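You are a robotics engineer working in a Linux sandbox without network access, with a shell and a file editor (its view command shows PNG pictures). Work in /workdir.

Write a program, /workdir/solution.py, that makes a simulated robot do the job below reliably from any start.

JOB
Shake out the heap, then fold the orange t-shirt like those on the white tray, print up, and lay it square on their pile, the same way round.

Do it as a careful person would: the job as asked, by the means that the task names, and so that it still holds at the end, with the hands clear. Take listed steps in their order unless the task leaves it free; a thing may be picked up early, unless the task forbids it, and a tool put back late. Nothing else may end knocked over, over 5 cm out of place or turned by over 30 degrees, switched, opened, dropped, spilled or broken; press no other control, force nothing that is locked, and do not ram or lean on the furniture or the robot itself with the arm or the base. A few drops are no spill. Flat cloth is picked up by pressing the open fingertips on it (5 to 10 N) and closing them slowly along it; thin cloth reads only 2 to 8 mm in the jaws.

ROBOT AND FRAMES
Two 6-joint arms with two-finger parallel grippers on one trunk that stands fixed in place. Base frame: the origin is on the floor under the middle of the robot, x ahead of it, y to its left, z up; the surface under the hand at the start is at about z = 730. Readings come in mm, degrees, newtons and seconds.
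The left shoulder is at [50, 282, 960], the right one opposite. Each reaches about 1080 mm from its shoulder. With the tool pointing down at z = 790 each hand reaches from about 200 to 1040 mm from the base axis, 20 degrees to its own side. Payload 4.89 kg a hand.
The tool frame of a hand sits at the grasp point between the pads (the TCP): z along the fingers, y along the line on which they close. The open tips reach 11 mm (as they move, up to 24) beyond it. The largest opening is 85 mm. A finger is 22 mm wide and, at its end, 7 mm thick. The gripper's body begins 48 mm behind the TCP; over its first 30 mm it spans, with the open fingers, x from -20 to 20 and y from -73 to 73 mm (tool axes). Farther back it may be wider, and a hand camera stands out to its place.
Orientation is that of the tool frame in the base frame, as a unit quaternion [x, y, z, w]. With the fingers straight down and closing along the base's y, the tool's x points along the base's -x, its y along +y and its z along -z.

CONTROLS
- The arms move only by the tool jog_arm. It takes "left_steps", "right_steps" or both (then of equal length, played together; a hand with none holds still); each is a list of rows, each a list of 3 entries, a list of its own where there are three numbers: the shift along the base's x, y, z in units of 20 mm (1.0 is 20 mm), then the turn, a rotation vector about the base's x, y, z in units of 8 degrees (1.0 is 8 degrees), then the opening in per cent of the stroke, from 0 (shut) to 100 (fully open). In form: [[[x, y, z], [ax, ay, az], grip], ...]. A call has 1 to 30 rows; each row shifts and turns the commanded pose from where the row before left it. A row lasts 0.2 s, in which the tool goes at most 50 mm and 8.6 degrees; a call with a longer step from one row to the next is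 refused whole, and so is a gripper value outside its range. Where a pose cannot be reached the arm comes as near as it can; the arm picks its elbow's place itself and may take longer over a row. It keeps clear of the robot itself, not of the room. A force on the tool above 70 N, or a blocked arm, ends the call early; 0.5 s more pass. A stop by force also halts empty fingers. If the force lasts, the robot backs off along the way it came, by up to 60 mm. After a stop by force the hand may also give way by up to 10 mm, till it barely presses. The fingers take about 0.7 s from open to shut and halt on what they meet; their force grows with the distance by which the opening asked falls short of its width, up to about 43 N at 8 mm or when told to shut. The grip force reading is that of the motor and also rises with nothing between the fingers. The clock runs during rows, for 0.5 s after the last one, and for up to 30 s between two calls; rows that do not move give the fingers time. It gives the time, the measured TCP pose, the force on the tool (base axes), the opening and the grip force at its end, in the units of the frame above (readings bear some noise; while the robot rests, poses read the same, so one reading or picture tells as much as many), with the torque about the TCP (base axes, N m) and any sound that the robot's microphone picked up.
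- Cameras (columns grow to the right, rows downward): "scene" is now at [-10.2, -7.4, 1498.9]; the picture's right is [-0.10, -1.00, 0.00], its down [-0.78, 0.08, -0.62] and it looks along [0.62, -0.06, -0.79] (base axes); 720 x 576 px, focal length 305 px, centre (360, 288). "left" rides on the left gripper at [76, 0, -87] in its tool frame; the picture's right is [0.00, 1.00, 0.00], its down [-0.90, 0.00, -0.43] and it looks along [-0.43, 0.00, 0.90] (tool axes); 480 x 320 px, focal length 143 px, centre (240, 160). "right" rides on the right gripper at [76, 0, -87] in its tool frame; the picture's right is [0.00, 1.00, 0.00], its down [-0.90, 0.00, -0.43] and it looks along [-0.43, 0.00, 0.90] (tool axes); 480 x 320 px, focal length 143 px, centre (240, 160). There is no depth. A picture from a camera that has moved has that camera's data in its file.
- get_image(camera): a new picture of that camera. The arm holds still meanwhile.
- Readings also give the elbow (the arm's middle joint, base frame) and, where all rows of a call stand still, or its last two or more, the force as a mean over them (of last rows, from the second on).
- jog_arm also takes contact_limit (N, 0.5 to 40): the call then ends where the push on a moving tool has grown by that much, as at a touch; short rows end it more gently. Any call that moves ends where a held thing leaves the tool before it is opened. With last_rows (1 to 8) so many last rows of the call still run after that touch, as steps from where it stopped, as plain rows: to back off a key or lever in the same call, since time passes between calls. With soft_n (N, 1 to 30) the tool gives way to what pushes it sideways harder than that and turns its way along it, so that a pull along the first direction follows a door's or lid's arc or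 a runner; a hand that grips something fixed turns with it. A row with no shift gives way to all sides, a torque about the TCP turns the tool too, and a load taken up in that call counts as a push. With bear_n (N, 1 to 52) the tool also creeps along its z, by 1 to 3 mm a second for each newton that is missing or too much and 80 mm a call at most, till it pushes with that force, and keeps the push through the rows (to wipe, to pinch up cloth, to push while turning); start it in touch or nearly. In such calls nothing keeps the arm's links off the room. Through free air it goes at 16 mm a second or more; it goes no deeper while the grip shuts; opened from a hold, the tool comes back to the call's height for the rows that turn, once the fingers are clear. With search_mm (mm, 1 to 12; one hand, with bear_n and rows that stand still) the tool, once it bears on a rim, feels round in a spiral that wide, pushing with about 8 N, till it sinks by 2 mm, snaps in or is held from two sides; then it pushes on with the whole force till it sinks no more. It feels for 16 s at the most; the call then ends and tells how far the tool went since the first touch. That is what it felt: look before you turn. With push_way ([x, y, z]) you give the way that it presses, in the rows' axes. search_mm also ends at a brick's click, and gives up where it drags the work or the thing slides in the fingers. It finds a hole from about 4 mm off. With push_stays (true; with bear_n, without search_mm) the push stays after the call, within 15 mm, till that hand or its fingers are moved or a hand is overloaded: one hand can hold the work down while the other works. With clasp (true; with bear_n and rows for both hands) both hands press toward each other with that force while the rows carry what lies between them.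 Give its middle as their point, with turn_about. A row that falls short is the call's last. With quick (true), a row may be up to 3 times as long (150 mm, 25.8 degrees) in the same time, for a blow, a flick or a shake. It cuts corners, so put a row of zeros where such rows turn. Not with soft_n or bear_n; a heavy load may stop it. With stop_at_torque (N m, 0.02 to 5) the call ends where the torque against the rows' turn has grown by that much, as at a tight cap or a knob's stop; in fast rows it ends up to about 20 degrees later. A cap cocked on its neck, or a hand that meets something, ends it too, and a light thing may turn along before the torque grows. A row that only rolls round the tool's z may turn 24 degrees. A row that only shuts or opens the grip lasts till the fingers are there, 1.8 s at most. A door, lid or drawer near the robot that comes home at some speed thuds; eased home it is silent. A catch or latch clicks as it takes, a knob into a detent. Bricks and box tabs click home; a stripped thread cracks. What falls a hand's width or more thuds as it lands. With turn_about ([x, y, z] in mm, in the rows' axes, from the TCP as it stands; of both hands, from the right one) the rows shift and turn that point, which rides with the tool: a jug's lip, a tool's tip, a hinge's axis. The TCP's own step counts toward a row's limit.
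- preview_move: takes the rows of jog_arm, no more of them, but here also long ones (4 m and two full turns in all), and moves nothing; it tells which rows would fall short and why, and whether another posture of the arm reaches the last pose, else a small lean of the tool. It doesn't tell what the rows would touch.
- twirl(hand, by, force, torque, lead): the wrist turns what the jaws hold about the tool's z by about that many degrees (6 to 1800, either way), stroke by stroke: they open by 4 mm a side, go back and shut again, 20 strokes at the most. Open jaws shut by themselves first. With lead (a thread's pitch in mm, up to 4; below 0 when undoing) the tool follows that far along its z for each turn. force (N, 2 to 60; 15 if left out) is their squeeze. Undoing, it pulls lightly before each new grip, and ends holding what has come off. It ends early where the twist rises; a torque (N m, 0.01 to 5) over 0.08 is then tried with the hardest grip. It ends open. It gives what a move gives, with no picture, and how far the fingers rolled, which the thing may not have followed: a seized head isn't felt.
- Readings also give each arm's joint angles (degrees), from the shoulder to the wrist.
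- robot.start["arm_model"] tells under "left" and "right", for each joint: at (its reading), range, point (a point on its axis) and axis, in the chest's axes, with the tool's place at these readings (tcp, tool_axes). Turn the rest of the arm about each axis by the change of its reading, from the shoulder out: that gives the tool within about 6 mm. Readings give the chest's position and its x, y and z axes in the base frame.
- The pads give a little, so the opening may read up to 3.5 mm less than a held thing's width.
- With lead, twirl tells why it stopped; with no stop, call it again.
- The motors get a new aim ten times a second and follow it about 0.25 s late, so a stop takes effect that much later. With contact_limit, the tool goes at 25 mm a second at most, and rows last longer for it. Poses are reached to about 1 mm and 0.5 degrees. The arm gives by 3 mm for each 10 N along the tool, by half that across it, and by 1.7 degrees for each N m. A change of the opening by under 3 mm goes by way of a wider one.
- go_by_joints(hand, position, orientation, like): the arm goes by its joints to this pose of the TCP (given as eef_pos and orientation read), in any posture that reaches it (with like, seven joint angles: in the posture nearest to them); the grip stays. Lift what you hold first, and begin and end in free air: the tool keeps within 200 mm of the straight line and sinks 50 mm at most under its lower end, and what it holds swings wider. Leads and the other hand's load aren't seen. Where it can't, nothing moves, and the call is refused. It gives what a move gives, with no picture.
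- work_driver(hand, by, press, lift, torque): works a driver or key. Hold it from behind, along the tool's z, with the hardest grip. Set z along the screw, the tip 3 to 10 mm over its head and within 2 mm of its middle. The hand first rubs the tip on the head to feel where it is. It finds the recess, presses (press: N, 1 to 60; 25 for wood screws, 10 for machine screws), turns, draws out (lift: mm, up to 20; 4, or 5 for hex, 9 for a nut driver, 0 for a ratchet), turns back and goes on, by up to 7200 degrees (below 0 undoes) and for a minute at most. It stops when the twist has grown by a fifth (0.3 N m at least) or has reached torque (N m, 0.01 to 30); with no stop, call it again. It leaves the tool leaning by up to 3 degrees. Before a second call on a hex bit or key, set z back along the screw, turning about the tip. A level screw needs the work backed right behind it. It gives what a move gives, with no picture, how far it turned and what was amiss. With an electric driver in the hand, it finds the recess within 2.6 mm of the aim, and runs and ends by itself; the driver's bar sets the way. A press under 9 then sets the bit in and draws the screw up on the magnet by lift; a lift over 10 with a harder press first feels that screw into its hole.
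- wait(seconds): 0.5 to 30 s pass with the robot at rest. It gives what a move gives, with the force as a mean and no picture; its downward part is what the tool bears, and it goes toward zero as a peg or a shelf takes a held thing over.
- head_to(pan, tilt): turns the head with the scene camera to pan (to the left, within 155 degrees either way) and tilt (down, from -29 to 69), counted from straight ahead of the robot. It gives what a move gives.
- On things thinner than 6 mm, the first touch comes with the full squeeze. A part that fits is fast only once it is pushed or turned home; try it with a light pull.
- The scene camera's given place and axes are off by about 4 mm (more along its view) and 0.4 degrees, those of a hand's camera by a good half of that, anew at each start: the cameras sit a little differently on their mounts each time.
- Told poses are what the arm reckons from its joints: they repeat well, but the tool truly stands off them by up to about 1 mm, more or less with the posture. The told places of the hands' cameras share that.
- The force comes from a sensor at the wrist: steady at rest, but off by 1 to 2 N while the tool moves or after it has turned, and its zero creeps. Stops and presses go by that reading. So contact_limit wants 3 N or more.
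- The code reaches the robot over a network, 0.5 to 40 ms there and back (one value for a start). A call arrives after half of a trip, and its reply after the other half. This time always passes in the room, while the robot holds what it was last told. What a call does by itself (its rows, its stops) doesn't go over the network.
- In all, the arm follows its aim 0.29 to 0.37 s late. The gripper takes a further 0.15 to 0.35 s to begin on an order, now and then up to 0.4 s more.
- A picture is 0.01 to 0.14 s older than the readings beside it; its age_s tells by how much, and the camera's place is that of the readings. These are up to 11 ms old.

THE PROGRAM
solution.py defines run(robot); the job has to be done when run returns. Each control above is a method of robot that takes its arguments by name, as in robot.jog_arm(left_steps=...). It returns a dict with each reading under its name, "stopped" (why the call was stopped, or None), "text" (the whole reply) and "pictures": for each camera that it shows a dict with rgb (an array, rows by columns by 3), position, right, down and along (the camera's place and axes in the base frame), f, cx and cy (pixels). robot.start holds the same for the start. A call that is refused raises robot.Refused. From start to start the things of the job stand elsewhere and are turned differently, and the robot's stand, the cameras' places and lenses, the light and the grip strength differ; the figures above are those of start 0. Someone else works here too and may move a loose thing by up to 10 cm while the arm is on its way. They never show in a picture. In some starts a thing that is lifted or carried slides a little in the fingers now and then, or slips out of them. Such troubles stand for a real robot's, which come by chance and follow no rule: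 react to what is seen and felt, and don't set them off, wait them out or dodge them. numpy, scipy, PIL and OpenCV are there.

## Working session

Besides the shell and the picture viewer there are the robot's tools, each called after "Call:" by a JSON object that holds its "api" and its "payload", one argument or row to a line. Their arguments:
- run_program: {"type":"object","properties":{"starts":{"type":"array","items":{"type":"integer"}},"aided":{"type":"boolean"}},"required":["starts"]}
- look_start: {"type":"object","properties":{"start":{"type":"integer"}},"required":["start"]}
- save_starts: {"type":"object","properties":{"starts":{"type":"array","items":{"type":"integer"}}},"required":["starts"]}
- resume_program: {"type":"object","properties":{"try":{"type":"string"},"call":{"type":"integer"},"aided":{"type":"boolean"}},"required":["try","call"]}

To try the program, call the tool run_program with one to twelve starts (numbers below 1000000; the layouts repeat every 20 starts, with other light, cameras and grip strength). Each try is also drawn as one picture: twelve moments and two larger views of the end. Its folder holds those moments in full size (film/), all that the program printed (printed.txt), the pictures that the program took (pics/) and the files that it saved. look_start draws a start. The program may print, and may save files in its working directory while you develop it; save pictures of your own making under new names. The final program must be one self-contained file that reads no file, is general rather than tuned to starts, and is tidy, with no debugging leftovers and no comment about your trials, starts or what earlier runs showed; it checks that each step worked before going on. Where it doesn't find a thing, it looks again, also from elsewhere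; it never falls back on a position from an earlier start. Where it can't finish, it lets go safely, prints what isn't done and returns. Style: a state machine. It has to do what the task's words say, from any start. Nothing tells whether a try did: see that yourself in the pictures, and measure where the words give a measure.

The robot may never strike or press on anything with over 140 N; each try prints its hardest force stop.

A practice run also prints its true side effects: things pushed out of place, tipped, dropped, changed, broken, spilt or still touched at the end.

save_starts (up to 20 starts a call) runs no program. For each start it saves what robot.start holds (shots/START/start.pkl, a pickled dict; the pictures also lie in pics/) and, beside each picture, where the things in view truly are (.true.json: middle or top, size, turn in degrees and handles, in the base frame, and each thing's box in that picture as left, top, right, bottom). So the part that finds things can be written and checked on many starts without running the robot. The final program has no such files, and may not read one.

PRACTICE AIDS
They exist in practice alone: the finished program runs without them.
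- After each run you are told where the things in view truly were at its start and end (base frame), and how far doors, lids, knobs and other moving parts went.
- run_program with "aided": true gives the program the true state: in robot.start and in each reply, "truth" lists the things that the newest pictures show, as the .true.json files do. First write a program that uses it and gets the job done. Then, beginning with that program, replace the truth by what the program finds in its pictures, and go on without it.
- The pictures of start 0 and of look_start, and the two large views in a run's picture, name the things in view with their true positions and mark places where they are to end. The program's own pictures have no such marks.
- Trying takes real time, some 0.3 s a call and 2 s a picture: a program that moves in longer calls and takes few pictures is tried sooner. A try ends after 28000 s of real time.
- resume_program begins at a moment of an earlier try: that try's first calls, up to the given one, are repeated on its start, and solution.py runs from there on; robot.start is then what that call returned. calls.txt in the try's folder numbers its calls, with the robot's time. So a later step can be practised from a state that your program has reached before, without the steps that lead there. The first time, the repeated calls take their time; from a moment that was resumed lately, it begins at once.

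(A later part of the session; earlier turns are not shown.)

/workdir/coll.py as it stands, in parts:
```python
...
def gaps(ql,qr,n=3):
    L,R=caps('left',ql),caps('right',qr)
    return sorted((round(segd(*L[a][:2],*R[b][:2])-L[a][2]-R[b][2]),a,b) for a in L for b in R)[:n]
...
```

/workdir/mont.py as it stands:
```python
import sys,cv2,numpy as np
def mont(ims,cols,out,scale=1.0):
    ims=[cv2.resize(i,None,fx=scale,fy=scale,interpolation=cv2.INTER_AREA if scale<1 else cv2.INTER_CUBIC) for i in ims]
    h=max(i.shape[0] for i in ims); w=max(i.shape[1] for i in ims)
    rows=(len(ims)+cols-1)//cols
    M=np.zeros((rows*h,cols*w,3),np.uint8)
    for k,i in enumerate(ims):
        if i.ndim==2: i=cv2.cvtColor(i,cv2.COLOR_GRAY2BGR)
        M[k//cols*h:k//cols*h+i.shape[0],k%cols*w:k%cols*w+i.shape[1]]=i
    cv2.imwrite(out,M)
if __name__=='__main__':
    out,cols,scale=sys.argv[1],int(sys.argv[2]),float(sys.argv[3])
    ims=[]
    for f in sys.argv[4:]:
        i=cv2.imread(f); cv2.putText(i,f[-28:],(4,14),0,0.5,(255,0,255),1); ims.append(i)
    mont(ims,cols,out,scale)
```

View /workdir/v/b.png

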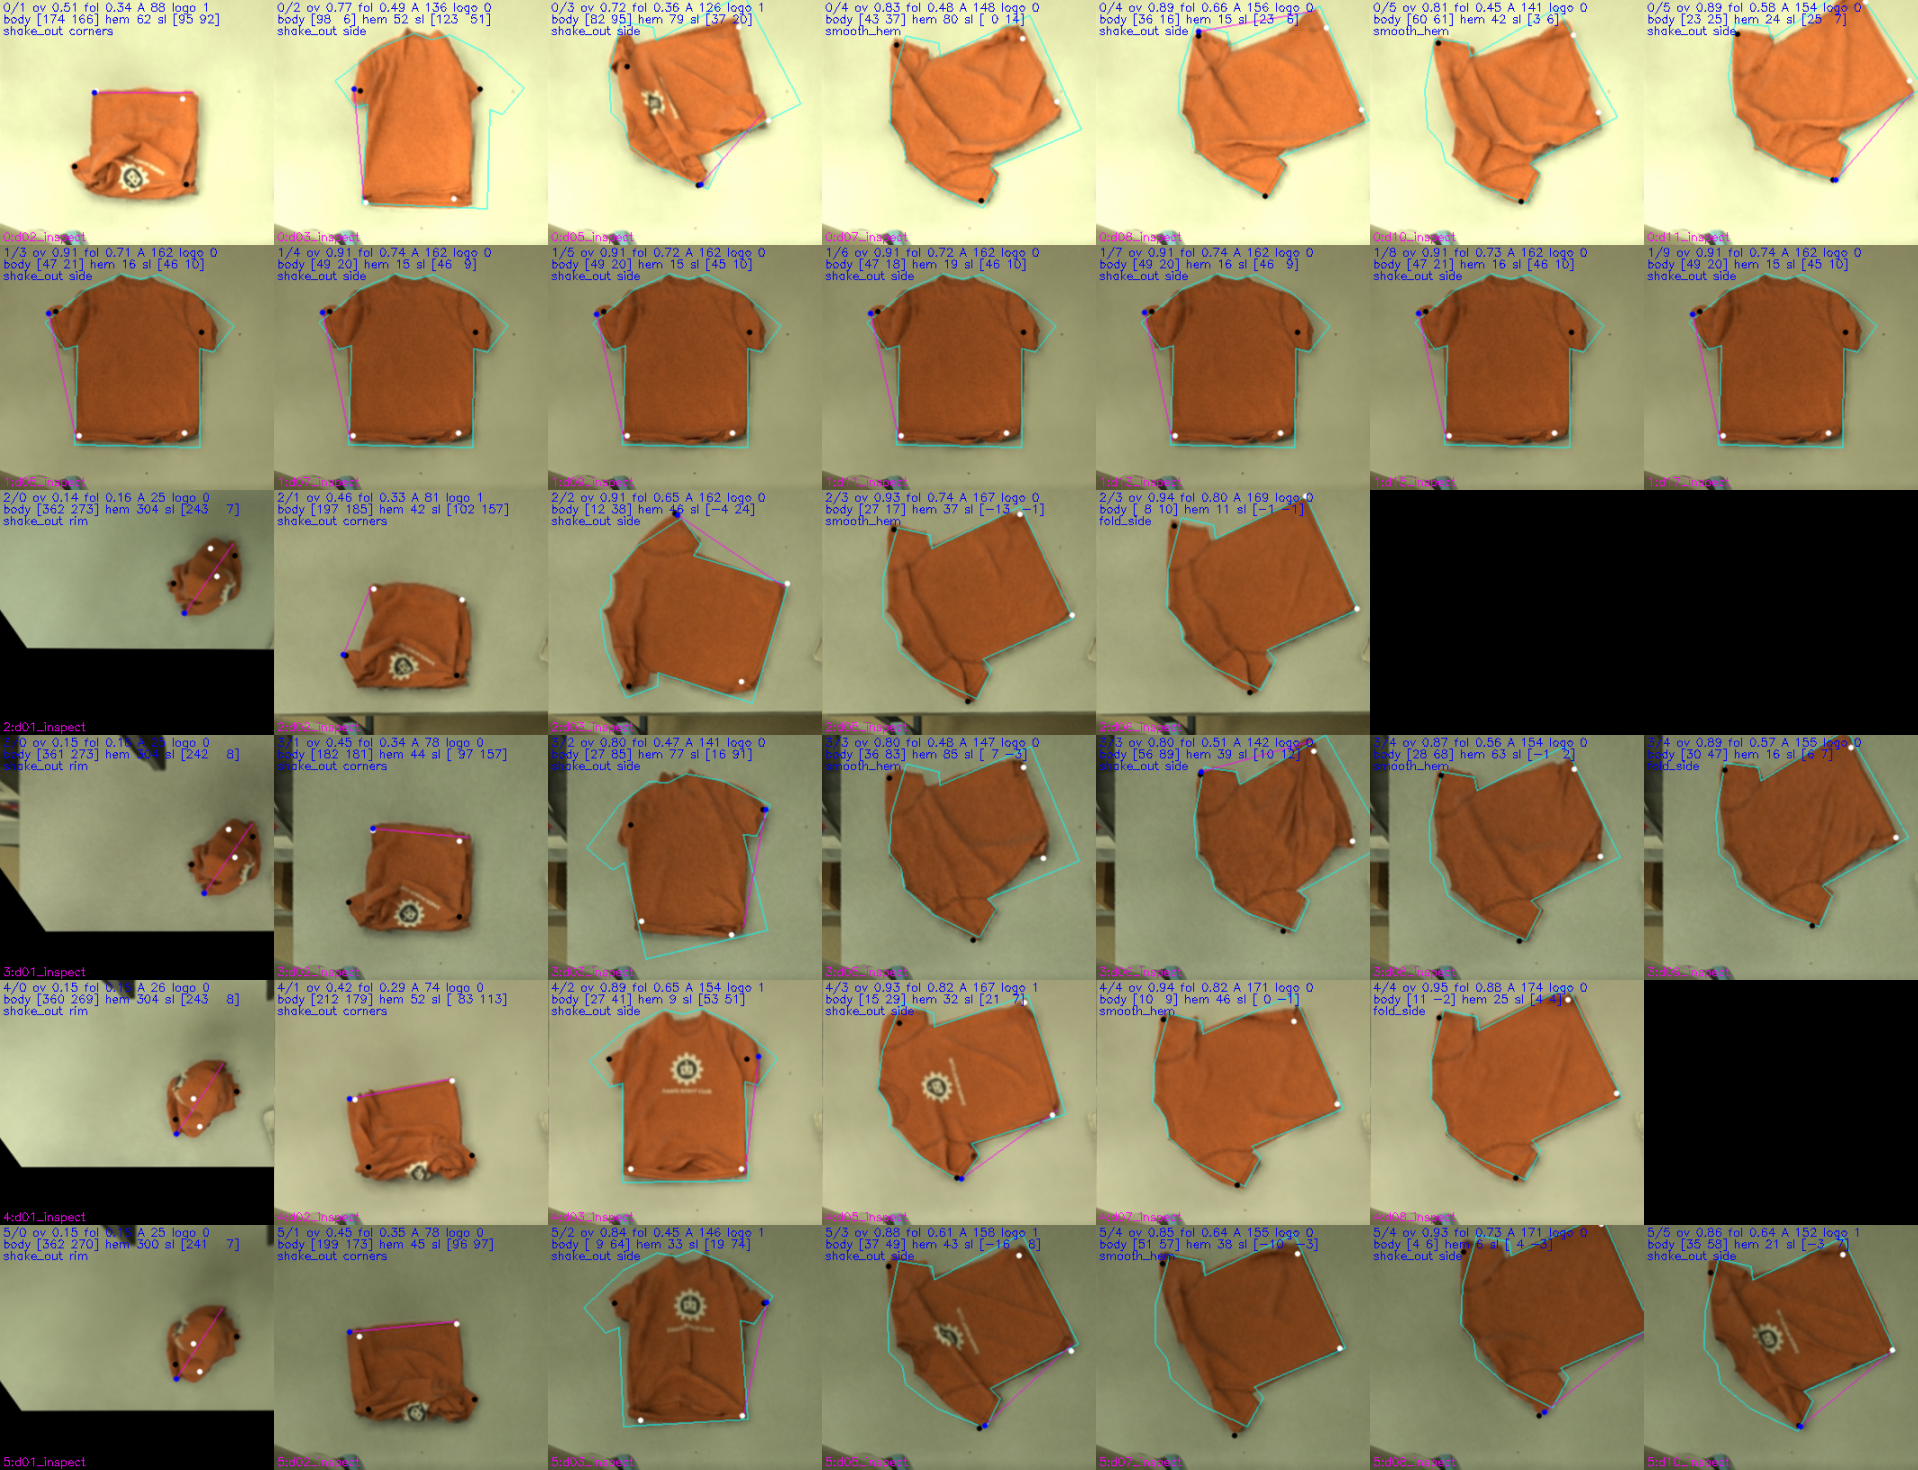

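View /workdir/v/c.png

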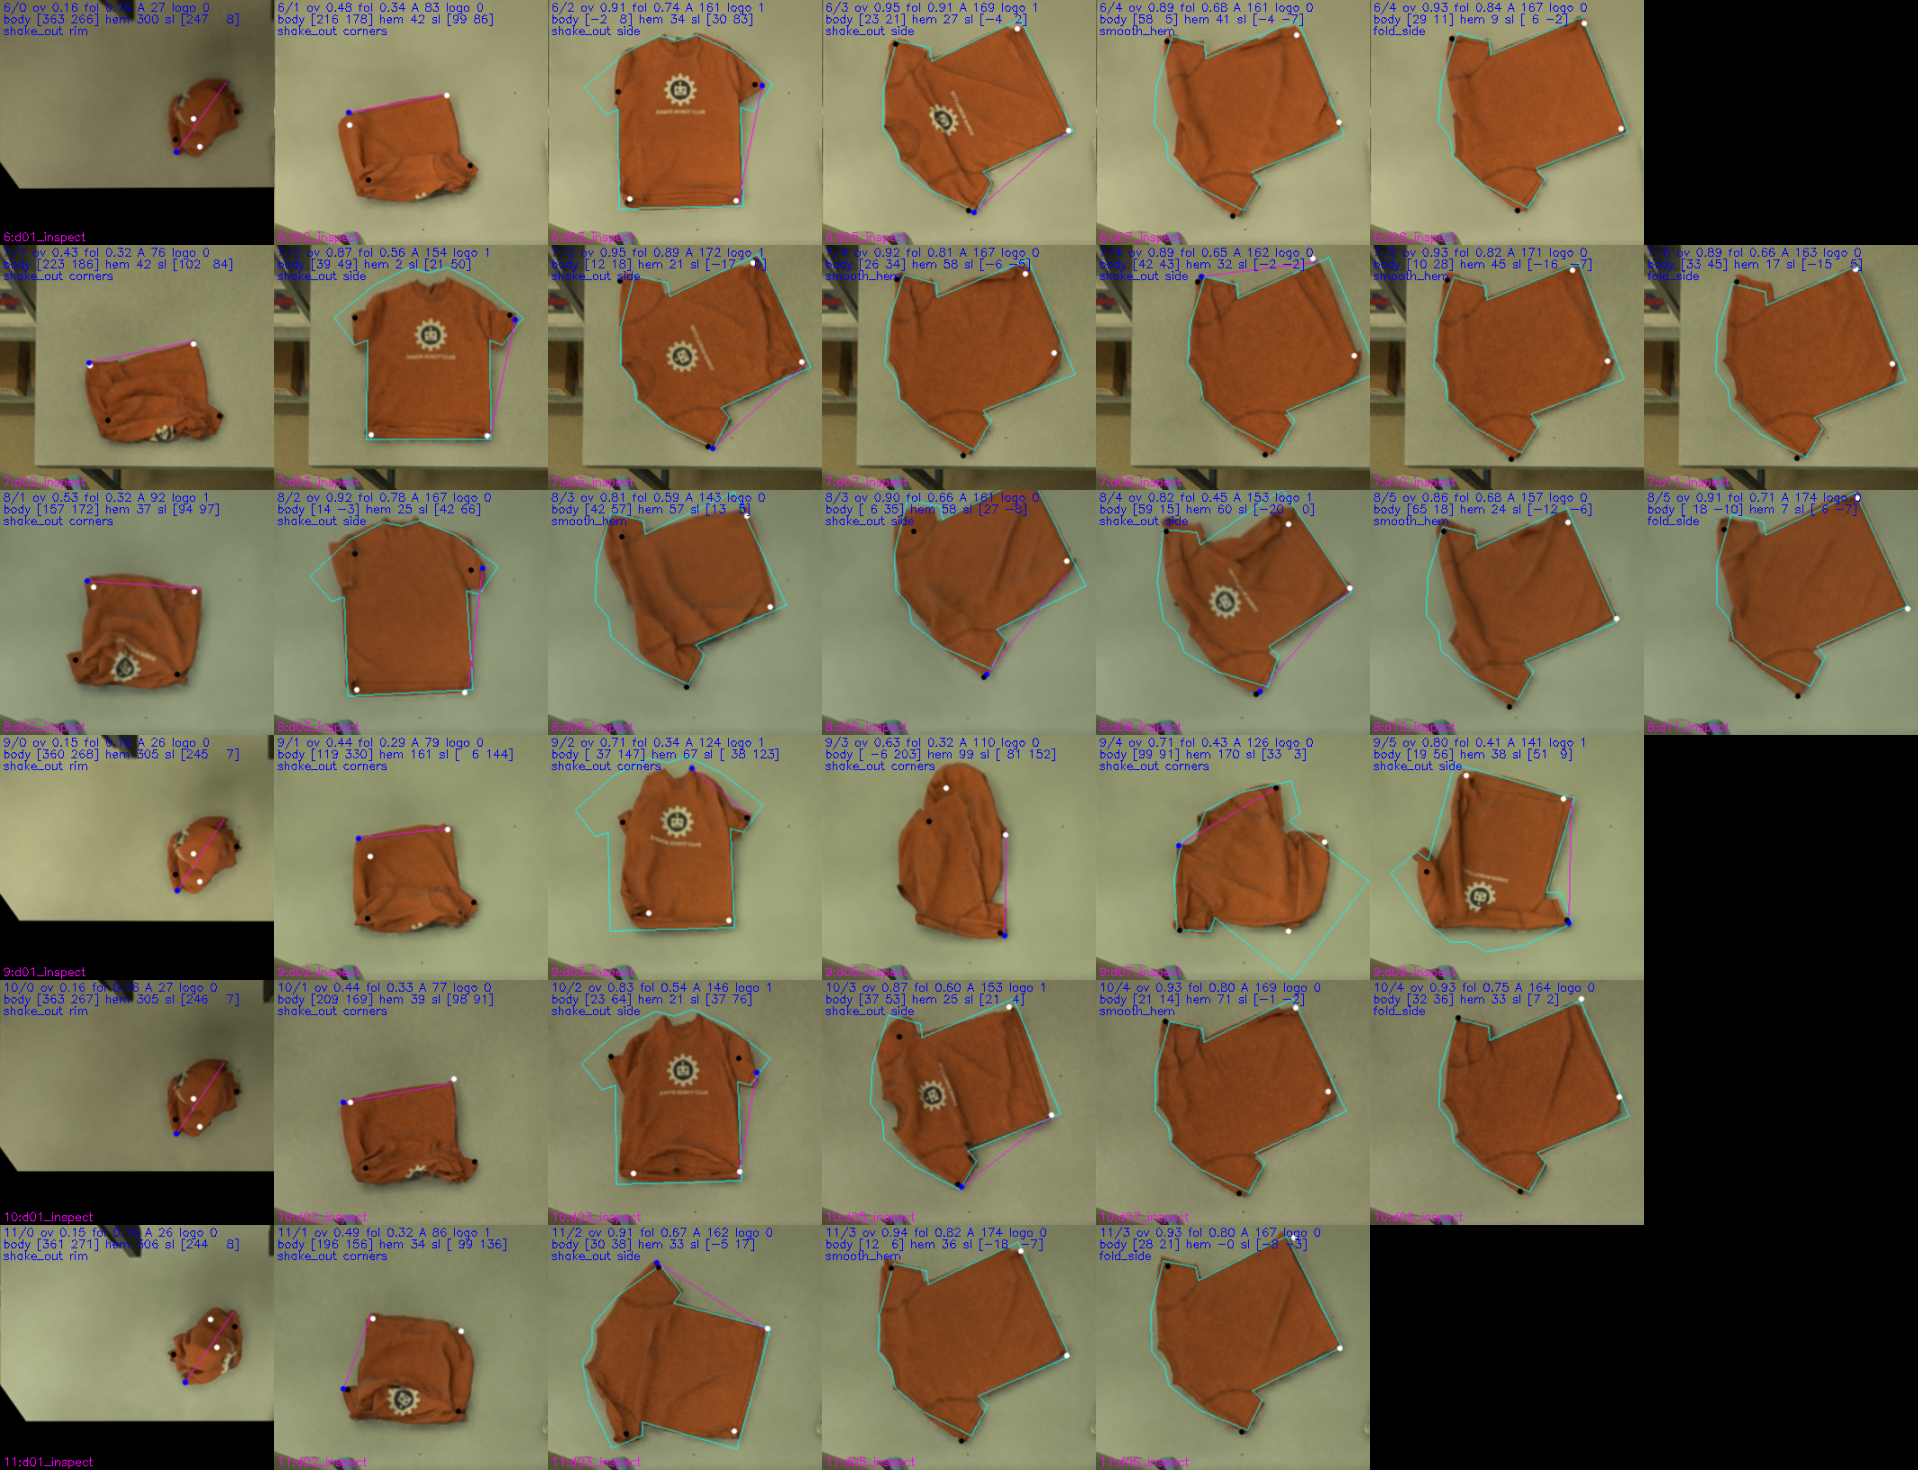

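View /workdir/v/a.png

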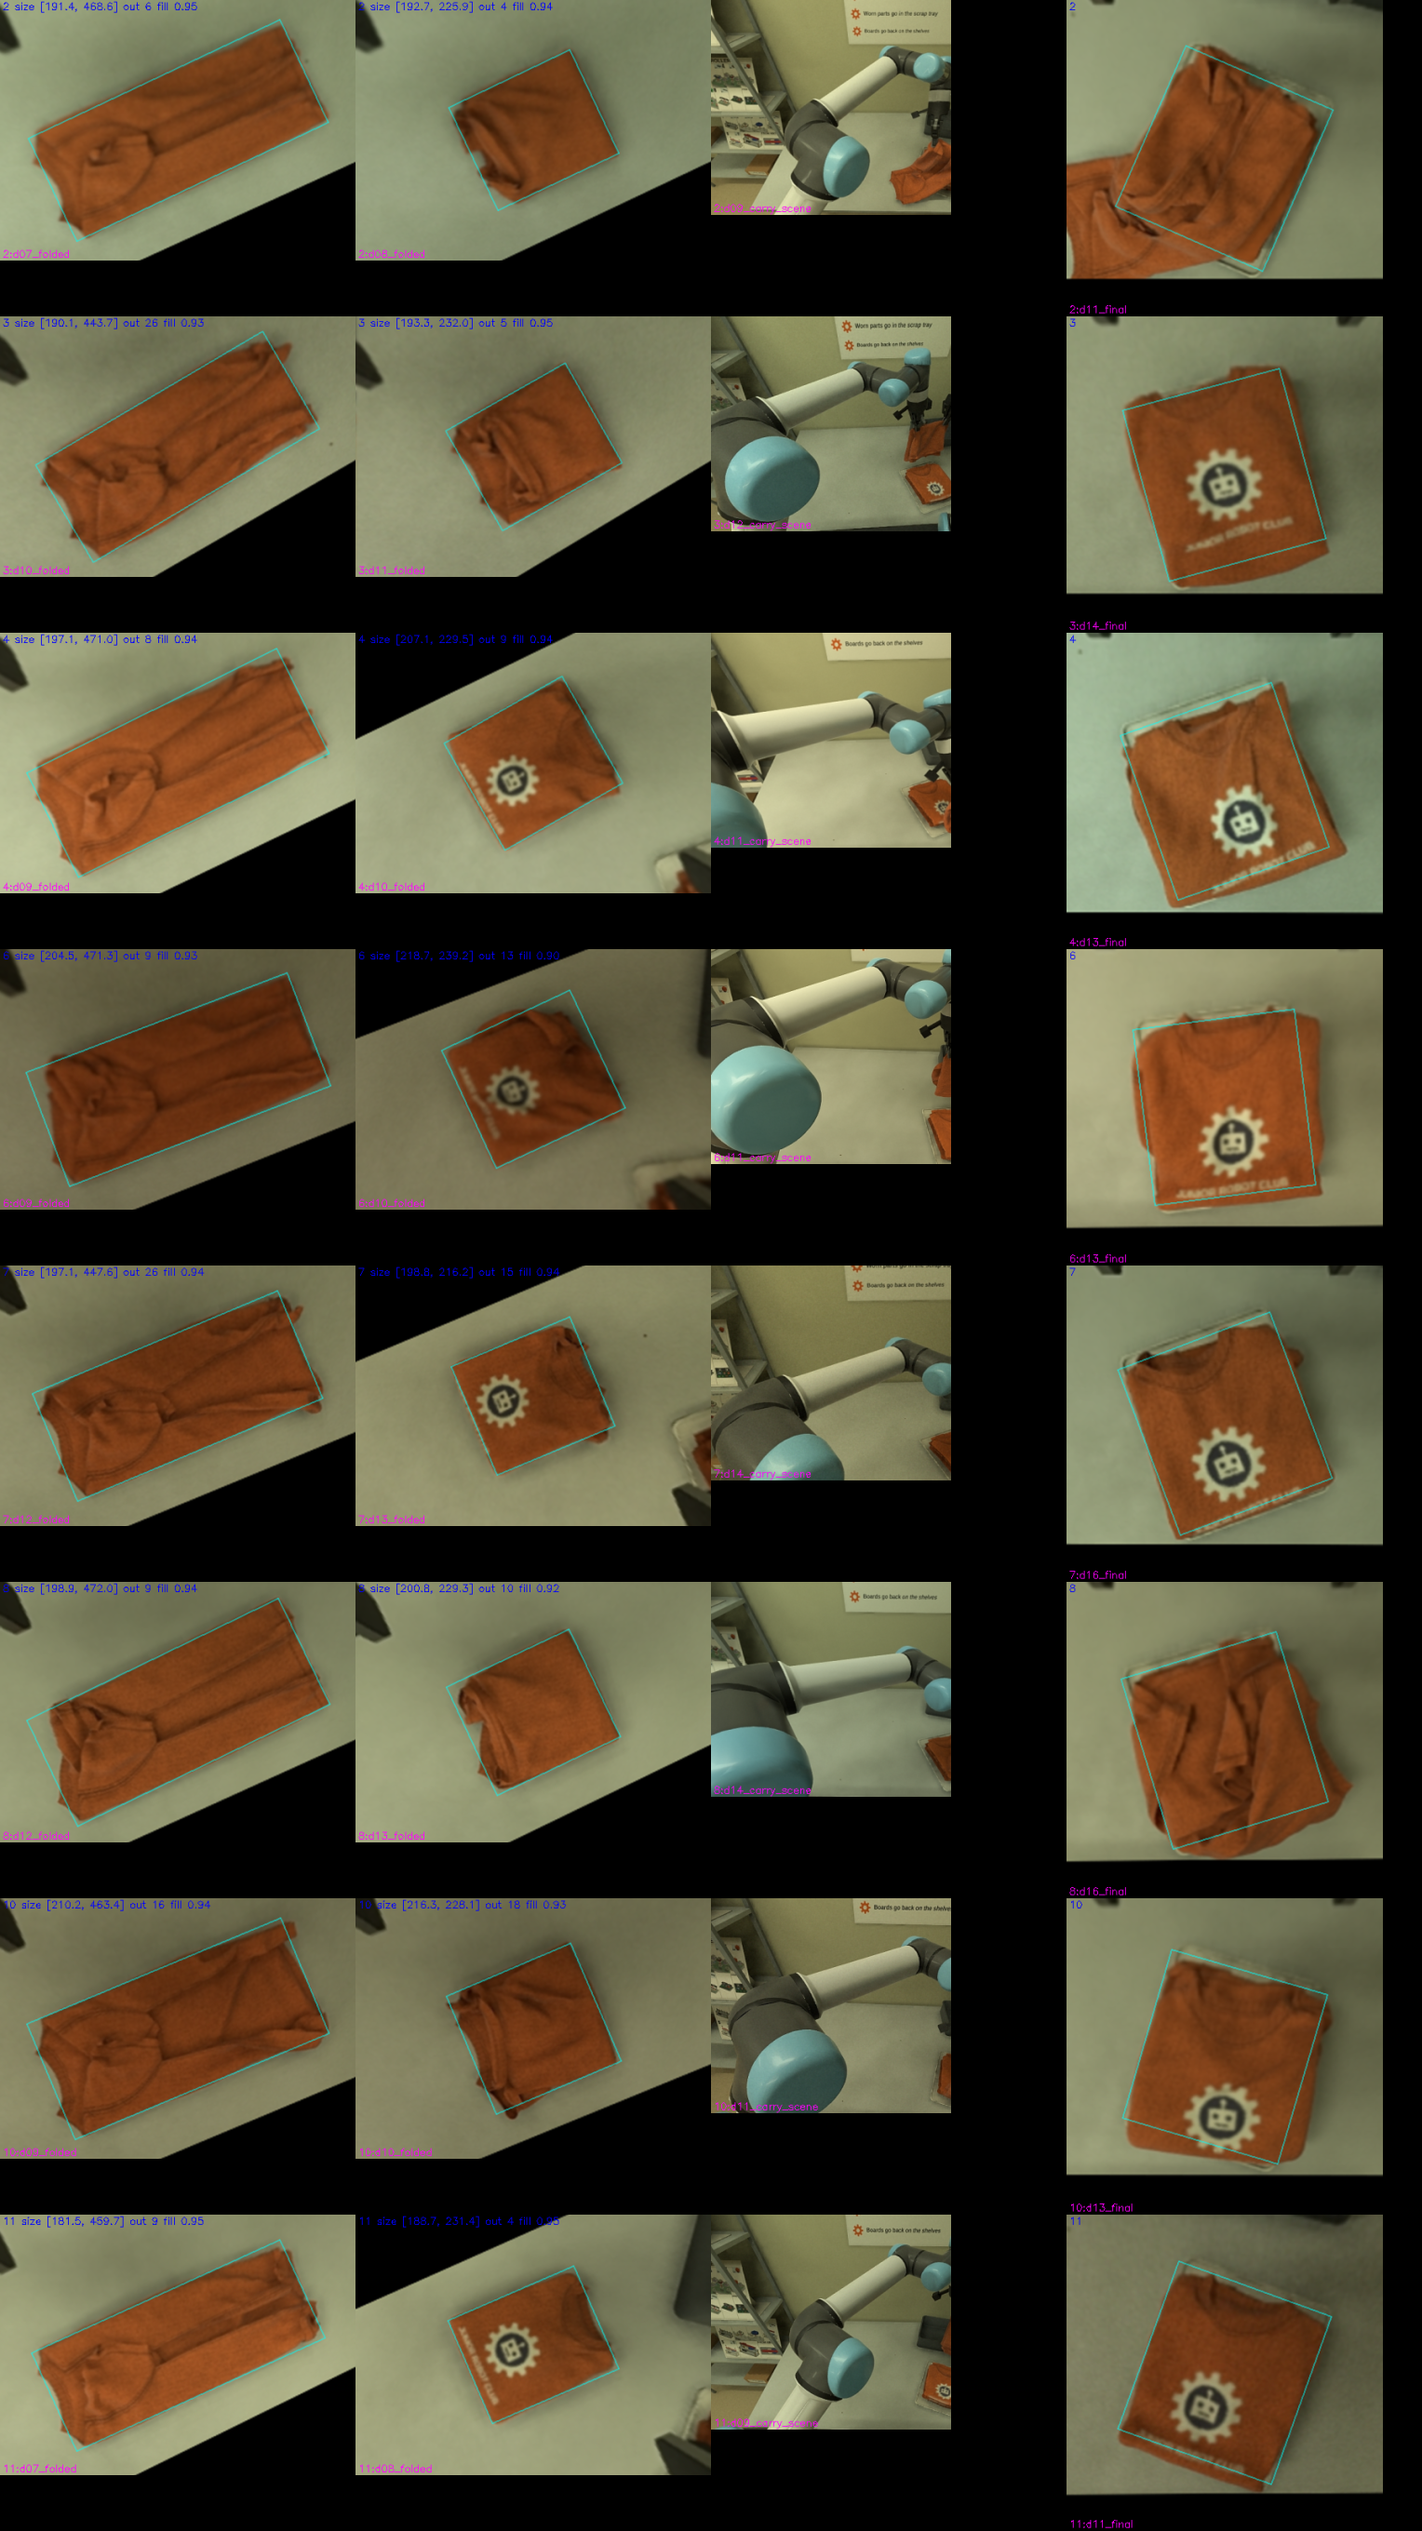

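```bash
cd /workdir; for s in 3 4 6 7 11; do echo == $s; grep "FOLDED\|PILE" runs/010_start$s/log.txt | cut -c10-; grep "pic" runs/010_start$s/log.txt | tail -1 | cut -c10-; done; python3 - <<'E'
import cv2,glob,numpy as np
from mont import mont
ims=[]
for s in (3,6,11,4,7):
    i=cv2.imread(glob.glob(f'runs/010_start{s}/d*final.png')[0]); ims.append(np.clip(i*(150/i[...,2].mean()),0,255).astype(np.uint8))
for s in (3,6,11,4,7):
    i=cv2.imread(glob.glob(f'runs/010_start{s}/d*profile*.png')[0])[100:230,160:320][::-1,::-1]; i=cv2.resize(i,None,fx=2.5,fy=2.5,interpolation=cv2.INTER_CUBIC); ims.append(np.clip(i*(130/i[...,2].mean()),0,255).astype(np.uint8))
mont(ims,5,'v/b.png',1.0)
E
ls runs/010_start11 runs/010_start11/film; grep TEXT runs/010_start1/log.txt | head -2 | cut -c1-1500
```

```text
== 3
t=7.4 #6 PILE [402.7, -323.8] -164.7 [204.5, 222.8] 791.5 out 7
t=214.8 #128 FOLDED 3 size [190.1, 443.7] out 26 fill 0.93 [641.0, 129.2] 300.561545000046
t=236.9 #138 PILE [403.0, -324.1] -164.8 [205.2, 223.6] 789.8 out 7
t=240.8 #140 FOLDED 3 size [193.3, 232.0] out 5 fill 0.95 [584.7, 217.7] 299.561545000046
t=277.2 #153   pic right {'own_corners': [[439.0, -225.0, 801.0], [465.0, -378.0, 806.0], [443.0, -306.0, 811.0], [442.0, -351.0, 815.0]], 'neck': [520.0, -285.0, 793.0], 'lies_open': 0.29, 'top_z': 835.0, 'centre': [393.0, -328.0, 812.0], 'corners': [[276.0, -264.0, 815.0], [314.0, -447.0, 822.0], [540.0, -401.0, 797.0], [491.0, -199.0, 809.0]]}
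== 4
t=7.2 #6 PILE [424.4, -310.1] -160.4 [203.1, 220.6] 791.5 out 8
t=195.4 #113 FOLDED 4 size [197.1, 471.0] out 8 fill 0.94 [633.3, 173.4] 296.226128085727
t=217.1 #123 PILE [424.0, -310.5] -160.6 [202.7, 220.4] 792.0 out 7
t=220.9 #125 FOLDED 4 size [207.1, 229.5] out 9 fill 0.94 [698.5, 57.1] 479.726128085727
t=252.6 #139   pic right {'own_corners': [[481.0, -188.0, 798.0], [510.0, -316.0, 809.0], [432.0, -367.0, 805.0], [354.0, -309.0, 809.0]], 'neck': [514.0, -299.0, 798.0], 'lies_open': 0.27, 'top_z': 838.0, 'centre': [409.0, -319.0, 810.0], 'corners': [[283.0, -246.0, 816.0], [349.0, -460.0, 815.0], [552.0, -380.0, 825.0], [480.0, -185.0, 808.0]]}
== 6
t=7.4 #6 PILE [381.8, -306.1] 187.2 [204.9, 223.4] 794.0 out 7
t=198.8 #112 FOLDED 6 size [204.5, 471.3] out 9 fill 0.93 [612.2, 132.8] 291.0228732727218
t=220.5 #122 PILE [381.6, -306.4] 187.2 [204.7, 223.6] 793.5 out 7
t=223.5 #124 FOLDED 6 size [218.7, 239.2] out 13 fill 0.90 [666.8, 4.0] 475.0228732727218
t=249.4 #136   pic right {'own_corners': [[471.0, -281.0, 803.0], [466.0, -363.0, 815.0], [407.0, -309.0, 801.0], [332.0, -249.0, 808.0]], 'neck': [495.0, -311.0, 799.0], 'lies_open': 0.29, 'top_z': 835.0, 'centre': [367.0, -314.0, 809.0], 'corners': [[256.0, -227.0, 810.0], [274.0, -426.0, 817.0], [488.0, -426.0, 801.0], [469.0, -211.0, 809.0]]}
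== 7
t=7.5 #6 PILE [494.6, -389.7] -159.8 [205.3, 223.7] 785.6 out 8
t=245.1 #142 FOLDED 7 size [197.1, 447.6] out 26 fill 0.94 [590.4, 128.2] 292.76608925537386
t=266.8 #152 PILE [495.3, -389.7] -159.3 [205.2, 223.7] 785.5 out 8
t=269.9 #154 FOLDED 7 size [198.8, 216.2] out 15 fill 0.94 [643.3, 10.5] 472.76608925537386
t=300.5 #168   pic right {'own_corners': [[571.0, -314.0, 807.0], [577.0, -478.0, 787.0], [498.0, -415.0, 802.0], [481.0, -439.0, 822.0]], 'neck': [576.0, -342.0, 805.0], 'lies_open': 0.25, 'top_z': 848.0, 'centre': [484.0, -396.0, 812.0], 'corners': [[355.0, -333.0, 815.0], [424.0, -522.0, 806.0], [615.0, -443.0, 810.0], [550.0, -278.0, 828.0]]}
== 11
t=7.2 #6 PILE [415.8, -330.0] 159.8 [204.3, 224.4] 796.5 out 7
t=173.8 #102 FOLDED 11 size [181.5, 459.7] out 9 fill 0.95 [609.9, 160.4] 294.432920001194
t=195.5 #112 PILE [415.6, -330.8] 160.1 [205.6, 224.8] 796.0 out 7
t=199.2 #114 FOLDED 11 size [188.7, 231.4] out 4 fill 0.95 [672.2, 21.3] 473.432920001194
t=225.8 #126   pic right {'own_corners': [[486.0, -344.0, 818.0], [475.0, -396.0, 816.0], [434.0, -340.0, 802.0], [404.0, -373.0, 821.0]], 'neck': [514.0, -361.0, 799.0], 'lies_open': 0.26, 'top_z': 833.0, 'centre': [401.0, -326.0, 810.0], 'corners': [[273.0, -376.0, 816.0], [472.0, -457.0, 803.0], [542.0, -275.0, 805.0], [337.0, -204.0, 820.0]]}
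runs/010_start11:
calls.txt
d01_inspect.png
d02_inspect.png
d03_inspect.png
d04_hang_scene.png
d05_inspect.png
d06_inspect.png
d07_folded.png
d08_folded.png
d09_carry_scene.png
d10_profile_left.png
d11_final.png
film
film.png
log.txt
pics
printed.txt
solution.py

runs/010_start11/film:
00_0s.png
01_10s.png
02_34s.png
03_52s.png
04_67s.png
05_87s.png
06_106s.png
07_121s.png
08_140s.png
09_168s.png
10_203s.png
11_229s.png
04:15:11 t=80.0 #50   jog 19 {}  ([726.4, 416.8, 1003.2], 84.7, [5.6, -1.6, -4.8]) ([350.7, 230.7, 1010.1], 85.1, [0.5, -0.5, 0.2]) TEXT clock: 80.0 | left_eef_pos: [726.4, 416.8, 1003.2] | left_orientation: [0.976, 0.22, -0.003, 0.0] | left_wrist_force: [5.6, -1.6, -4.8] | left_wrist_torque: [0.24, 0.71, 0.13] | left_opening: 84.7 | left_gripper_force: 0.1 | left_joint angles: [-11.3, 24.4, 0.0, 80.6, 104.7, 90.1, -165.9] | left_elbow: [232.8, 448.0, 1347.1] | right_eef_pos: [350.7, 230.7, 1010.1] | right_orientation: [-0.227, 0.974, -0.001, -0.003] | right_wrist_force: [0.5, -0.5, 0.2] | right_wrist_torque: [0.07, 0.07, -0.05] | right_opening: 85.1 | right_gripper_force: 0.1 | right_joint angles: [55.0, 30.6, 0.0, 70.2, 100.4, 89.8, 28.8] | right_elbow: [177.9, -238.8, 1326.1] | right hand out of reach, approached as far as the arm can: row 14 (row 14: the arm would meet the other arm; short by 30.0 mm and 3.0 degrees) | left joints allow a turn about the tool's z of: [10.0, -340.0] | right joints allow a turn about the tool's z of: [140.0, -200.0] | chest position: [0.1, 0.1, 960.0] | chest axes: [[1.0, 0.0001, 0.0], [-0.0001, 1.0, 0.0], [0.0, 0.0, 1.0]] | head pan, tilt: [5.1, 51.6]
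04:15:22 t=88.4 #56   jog 19 {}  ([723.6, 415.3, 1003.8], 84.7, [5.7, -1.8, -4.9]) ([355.3, 248.4, 1006.4], 85.1, [0.4, -0.1, 0.0]) TEXT clock: 88.4 | left_eef_pos: [723.6, 415.3, 1003.8] | left_orientation: [0.976, 0.217, 0.001, -0.001] | left_wrist_force: [5.7, -1.8, -4.9] | left_wrist_torque: [0.27, 0.71, 0.11] | left_opening: 84.7 | left_gripper_force: 0.0 | left_joint angles: [-11.2, 23.8, 0.0, 81.4, 105.3, 90.2, -166.1] | left_elbow: [230.0, 445.9, 1349.2] | right_eef_pos: [355.3, 248.4, 1006.4] | right_orientation: [-0.21, 0.978, -0.003, -0.004] | right_wrist_force: [0.4, -0.1, 0.0] | right_wrist_torque: [0.03, 0.06, -0.04] | right_opening: 85.1 | right_gripper_force: 0.1 | right_joint angles: [55.6, 33.4, 0.0, 66.2, 99.0, 89.9, 31.4] | right_elbow: [186.1, -222.8, 1315.1] | right hand out of reach, approached as far as the arm can: row 14 (row 14: the arm would meet the other arm; short by 15.0 mm and 2.0 degrees) | left joints allow a turn about the tool's z of: [0.0, -340.0] | right joints allow a turn about the tool's z of: [140.0, -200.0] | chest position: [0.2, 0.2, 960.0] | chest axes: [[1.0, 0.0001, -0.0001], [-0.0001, 1.0, -0.0001], [0.0001, 0.0001, 1.0]] | head pan, tilt: [5.1, 51.6]
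```

View /workdir/v/b.png

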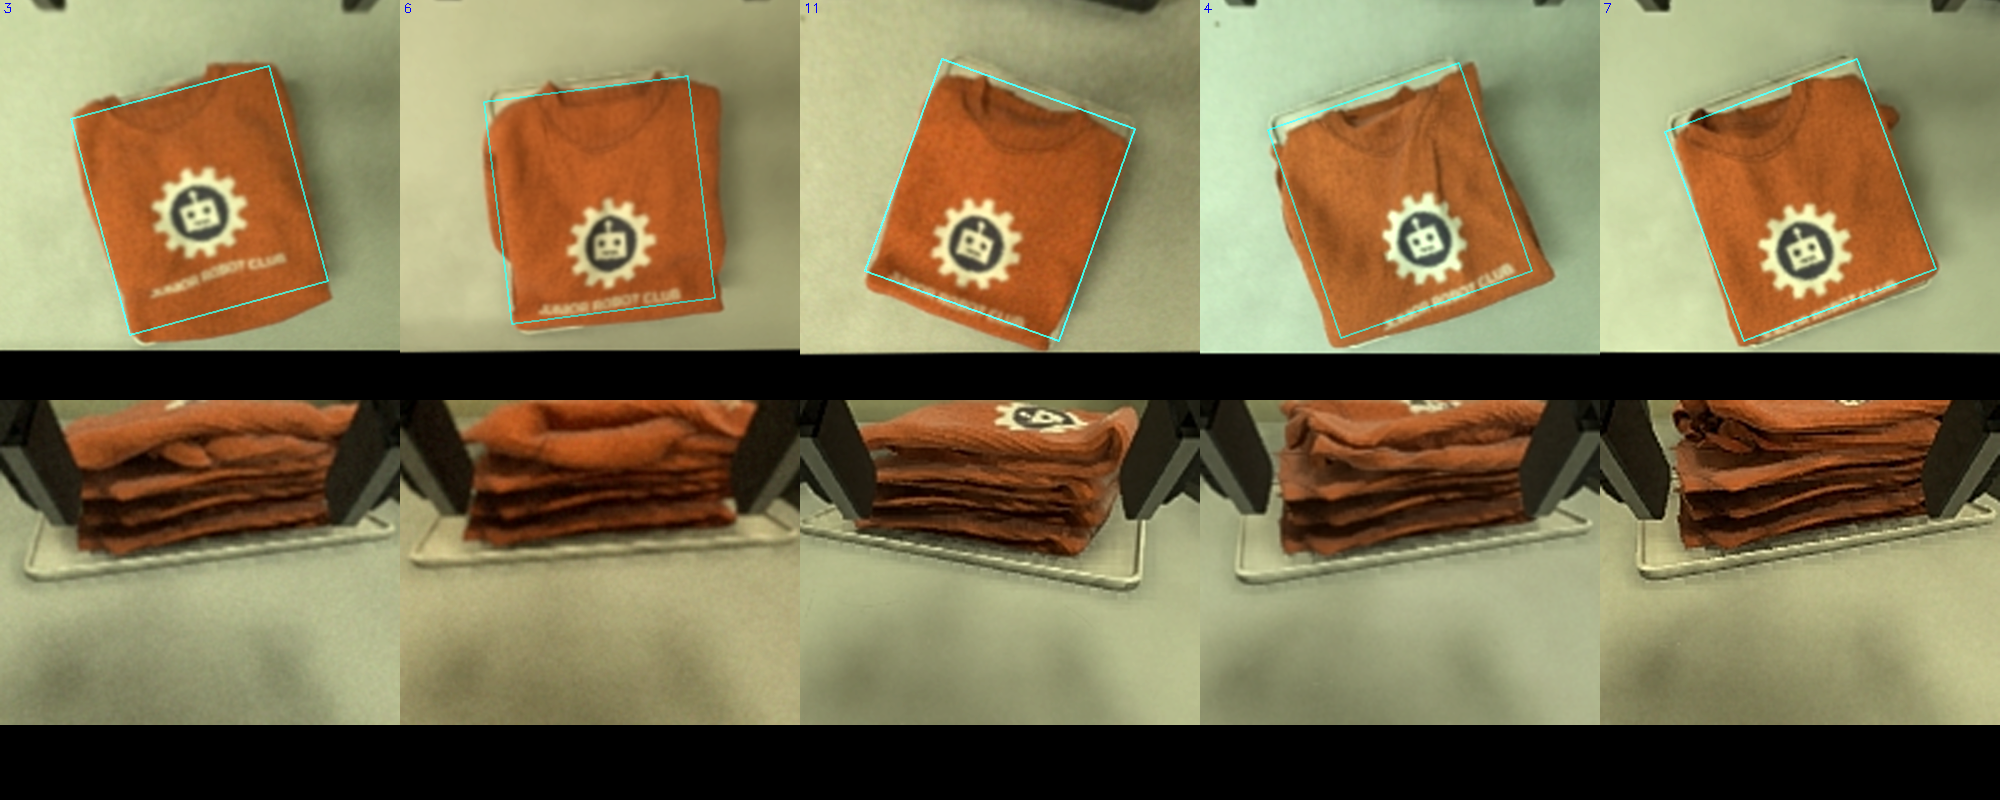

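View /workdir/runs/010_start11/film.png

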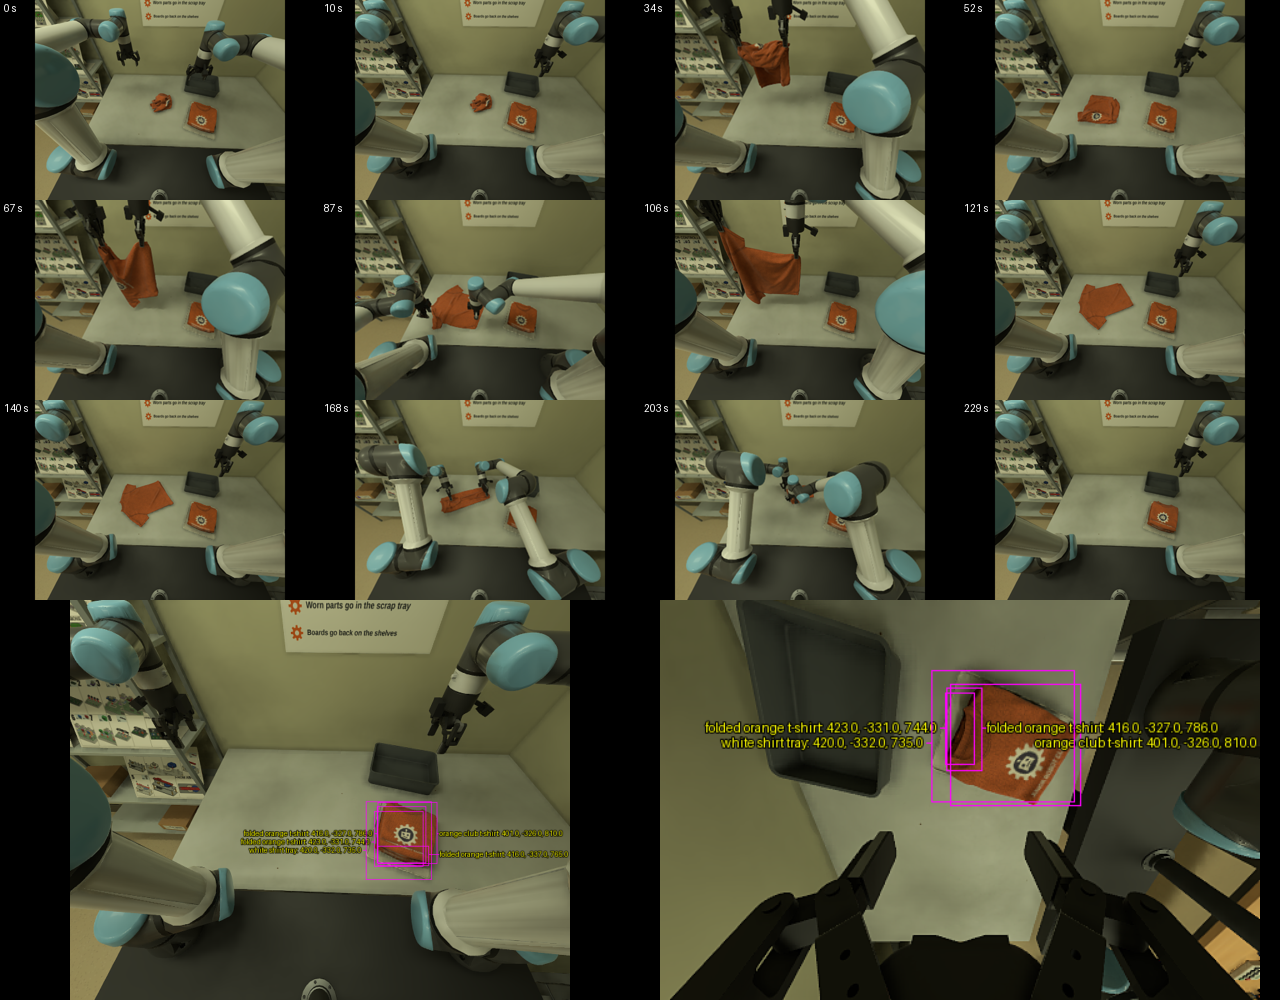

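```bash
cd /workdir; ls runs/010_start11/pics | head -50; cat runs/010_start11/pics/$(ls runs/010_start11/pics | grep json | sed -n 3p) | head -c 900; echo; head -20 runs/010_start11/calls.txt | cut -c1-200; grep "pic" runs/010_start11/log.txt | sed 's/.own_corners.*lies_open/ /' | cut -c10-90; python3 - <<'E'
import coll,numpy as np
print(coll.gaps(np.array([-11.3,24.4,80.6,104.7,90.1,-165.9]),np.array([55,30.6,70.2,100.4,89.8,28.8])))
print(coll.gaps(np.array([-11.2,23.8,81.4,105.3,90.2,-166.1]),np.array([55.6,33.4,66.2,99.0,89.9,31.4])))
E
grep -A3 "INSPECT 1/2" runs/010_start1/log.txt | cut -c1-250; cat kin.py
```

```text
000_left.json
000_left.png
000_right.json
000_right.png
000_scene.json
000_scene.png
002_scene.json
002_scene.png
004_right.json
004_right.png
006_right.json
006_right.png
009_scene.json
009_scene.png
011_left.json
011_left.png
015_left.json
015_left.png
016_right.json
016_right.png
037_scene.json
037_scene.png
040_left.json
040_left.png
041_right.json
041_right.png
065_scene.json
065_scene.png
068_left.json
068_left.png
069_right.json
069_right.png
080_scene.json
080_scene.png
087_scene.json
087_scene.png
089_left.json
089_left.png
090_right.json
090_right.png
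101_scene.json
101_scene.png
103_left.json
103_left.png
104_right.json
104_right.png
114_left.json
114_left.png
115_right.json
115_right.png
{"position": [-9.6, 3.2, 1499.2], "right": [0.0421, -0.9991, 0.0], "down": [-0.781, -0.0329, -0.6236], "along": [0.6231, 0.0262, -0.7817], "f": 293.1, "cx": 360.0, "cy": 288.0, "age_s": 0.104}
1 2.9 s jog_arm
2 2.9 s get_image
3 5.8 s jog_arm
4 5.8 s get_image
5 7.2 s jog_arm
6 7.2 s get_image
7 10.2 s jog_arm
8 10.2 s get_image
9 13.1 s jog_arm
10 13.1 s get_image
11 13.2 s preview_move
12 16.0 s jog_arm
13 16.0 s get_image
14 16.0 s get_image
15 18.1 s jog_arm
16 19.1 s jog_arm
17 19.9 s jog_arm
18 28.9 s jog_arm
19 32.6 s jog_arm
20 33.4 s jog_arm
t=2.9 #2   pic scene { ': 0.17, 'top_z': 857.0, 'centre': [556.0, 0.0, 765.0], 'c
t=5.8 #4   pic right { ': 0.17, 'top_z': 857.0, 'centre': [556.0, 0.0, 765.0], 'c
t=7.2 #6   pic right { ': 0.17, 'top_z': 857.0, 'centre': [556.0, 0.0, 765.0], 'c
t=10.2 #8   pic scene { ': 0.17, 'top_z': 857.0, 'centre': [556.0, 0.0, 765.0], '
t=13.1 #10   pic left { ': 0.17, 'top_z': 857.0, 'centre': [556.0, 0.0, 765.0], '
t=16.0 #13   pic left { ': 0.17, 'top_z': 857.0, 'centre': [556.0, 0.0, 765.0], '
t=16.0 #14   pic right { ': 0.17, 'top_z': 857.0, 'centre': [556.0, 0.0, 765.0], 
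t=52.3 #30   pic scene { ': 0.49, 'top_z': 785.0, 'centre': [448.0, 196.0, 745.0]
t=56.9 #33   pic left { ': 0.49, 'top_z': 785.0, 'centre': [448.0, 196.0, 745.0],
t=56.9 #34   pic right { ': 0.49, 'top_z': 785.0, 'centre': [448.0, 196.0, 745.0]
t=89.4 #53   pic scene { ': 0.9, 'top_z': 759.0, 'centre': [510.0, 237.0, 734.0],
t=92.5 #56   pic left { ': 0.9, 'top_z': 759.0, 'centre': [510.0, 237.0, 734.0], 
t=92.5 #57   pic right { ': 0.9, 'top_z': 759.0, 'centre': [510.0, 237.0, 734.0],
t=106.4 #66   pic scene { ': 0.13, 'top_z': 1356.0, 'centre': [503.0, 258.0, 1082
t=121.2 #71   pic scene { ': 0.96, 'top_z': 755.0, 'centre': [591.0, 186.0, 733.0
t=125.6 #73   pic left { ': 0.96, 'top_z': 755.0, 'centre': [591.0, 186.0, 733.0]
t=125.6 #74   pic right { ': 0.96, 'top_z': 755.0, 'centre': [591.0, 186.0, 733.0
t=139.6 #83   pic scene { ': 0.93, 'top_z': 755.0, 'centre': [611.0, 174.0, 734.0
t=143.5 #85   pic left { ': 0.93, 'top_z': 755.0, 'centre': [611.0, 174.0, 734.0]
t=143.5 #86   pic right { ': 0.93, 'top_z': 755.0, 'centre': [611.0, 174.0, 734.0
t=159.0 #94   pic left { ': 0.69, 'top_z': 764.0, 'centre': [577.0, 155.0, 736.0]
t=159.0 #95   pic right { ': 0.69, 'top_z': 764.0, 'centre': [577.0, 155.0, 736.0
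t=173.8 #102   pic left { ': 0.48, 'top_z': 763.0, 'centre': [605.0, 169.0, 738.0
t=194.0 #110   pic right { ': 0.25, 'top_z': 772.0, 'centre': [669.0, 30.0, 746.0
t=195.5 #112   pic right { ': 0.25, 'top_z': 772.0, 'centre': [669.0, 30.0, 746.0
t=199.2 #114   pic left { ': 0.25, 'top_z': 772.0, 'centre': [669.0, 30.0, 746.0]
t=212.5 #119   pic scene { ': 0.08, 'top_z': 1092.0, 'centre': [557.0, -383.0, 97
t=221.2 #123   pic left { ': 0.26, 'top_z': 833.0, 'centre': [401.0, -326.0, 810.
t=225.8 #126   pic right { ': 0.26, 'top_z': 833.0, 'centre': [401.0, -326.0, 810
[(40, 'elbow', 'w3'), (47, 'upper', 'w3'), (49, 'elbow', 'w2')]
[(39, 'elbow', 'w3'), (45, 'upper', 'w3'), (48, 'elbow', 'w2')]
04:15:07 t=76.3 #49 INSPECT 1/2 ov 0.91 fol 0.74 A 162 logo 0 body [47 19] hem 19 sl [46  9] shake_out side [819.9, 190.3] 178.9
04:15:07 t=76.3 #49 STATE shake_out
04:15:11 t=80.0 #50   jog 19 {}  ([726.4, 416.8, 1003.2], 84.7, [5.6, -1.6, -4.8]) ([350.7, 230.7, 1010.1], 85.1, [0.5, -0.5, 0.2]) TEXT clock: 80.0 | left_eef_pos: [726.4, 416.8, 1003.2] | left_orientation: [0.976, 0.22, -0.003, 0.0] | left_wrist_fo
04:15:11 t=80.0 #50 STATE recover
import pickle,numpy as np
from scipy.spatial.transform import Rotation as Rot
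from scipy.optimize import least_squares
from base import down
M=pickle.load(open('/workdir/shots/0/start.pkl','rb'))['arm_model']
IDX=[0,1,3,4,5,6]
def fk(h,q,pts=False):
    m=M[h]; R=np.eye(3); t=np.zeros(3); P=[]
    for k,i in enumerate(IDX):
        a=np.array(m['axis'][i]); p=np.array(m['point'][i])
        P.append(R@p+t+[0,0,960])
        r=Rot.from_rotvec(a*np.radians(q[k]-m['at'][i])).as_matrix()
        t=R@(p-r@p)+t; R=R@r
    pos=R@np.array(m['tcp'])+t+[0,0,960]; rot=R@np.array(m['tool_axes']).T
    return (pos,rot,np.array(P)) if pts else (pos,rot)
def ik(h,p,r,q0=None):
    m=M[h]
    q0=np.array([m['at'][i] for i in IDX]) if q0 is None else q0
    lo=np.array([m['range'][i][0] for i in IDX]); hi=np.array([m['range'][i][1] for i in IDX])
    def f(q):
        a,b=fk(h,q); return np.r_[a-p,200*(Rot.from_matrix(b)*r.inv()).as_rotvec()]
    s=least_squares(f,np.clip(q0,lo+1e-3,hi-1e-3),bounds=(lo,hi),max_nfev=40)
    return s.x,np.linalg.norm(s.fun)
def follow(h,poses,q=None,n=6,verbose=True):
    if q is None: q=np.array([M[h]['at'][i] for i in IDX])
    for p,r in poses:
        p0,r0=fk(h,q); r0=Rot.from_matrix(r0); v=(r*r0.inv()).as_rotvec(); worst=0
        for k in range(1,n+1):
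            q,e=ik(h,p0+(np.array(p)-p0)*k/n,Rot.from_rotvec(v*k/n)*r0,q); worst=max(worst,e)
        if verbose: print(h,p,'q',q.round(0),'err %.1f worst %.1f'%(e,worst),'pts',fk(h,q,True)[2][2:].round(0).tolist())
    return q
def aim(z,x):
    z=np.array(z,float); z/=np.linalg.norm(z); x=np.array(x,float); x-=z*(x@z); x/=np.linalg.norm(x)
    return Rot.from_matrix(np.stack([x,np.cross(z,x),z],1))
```

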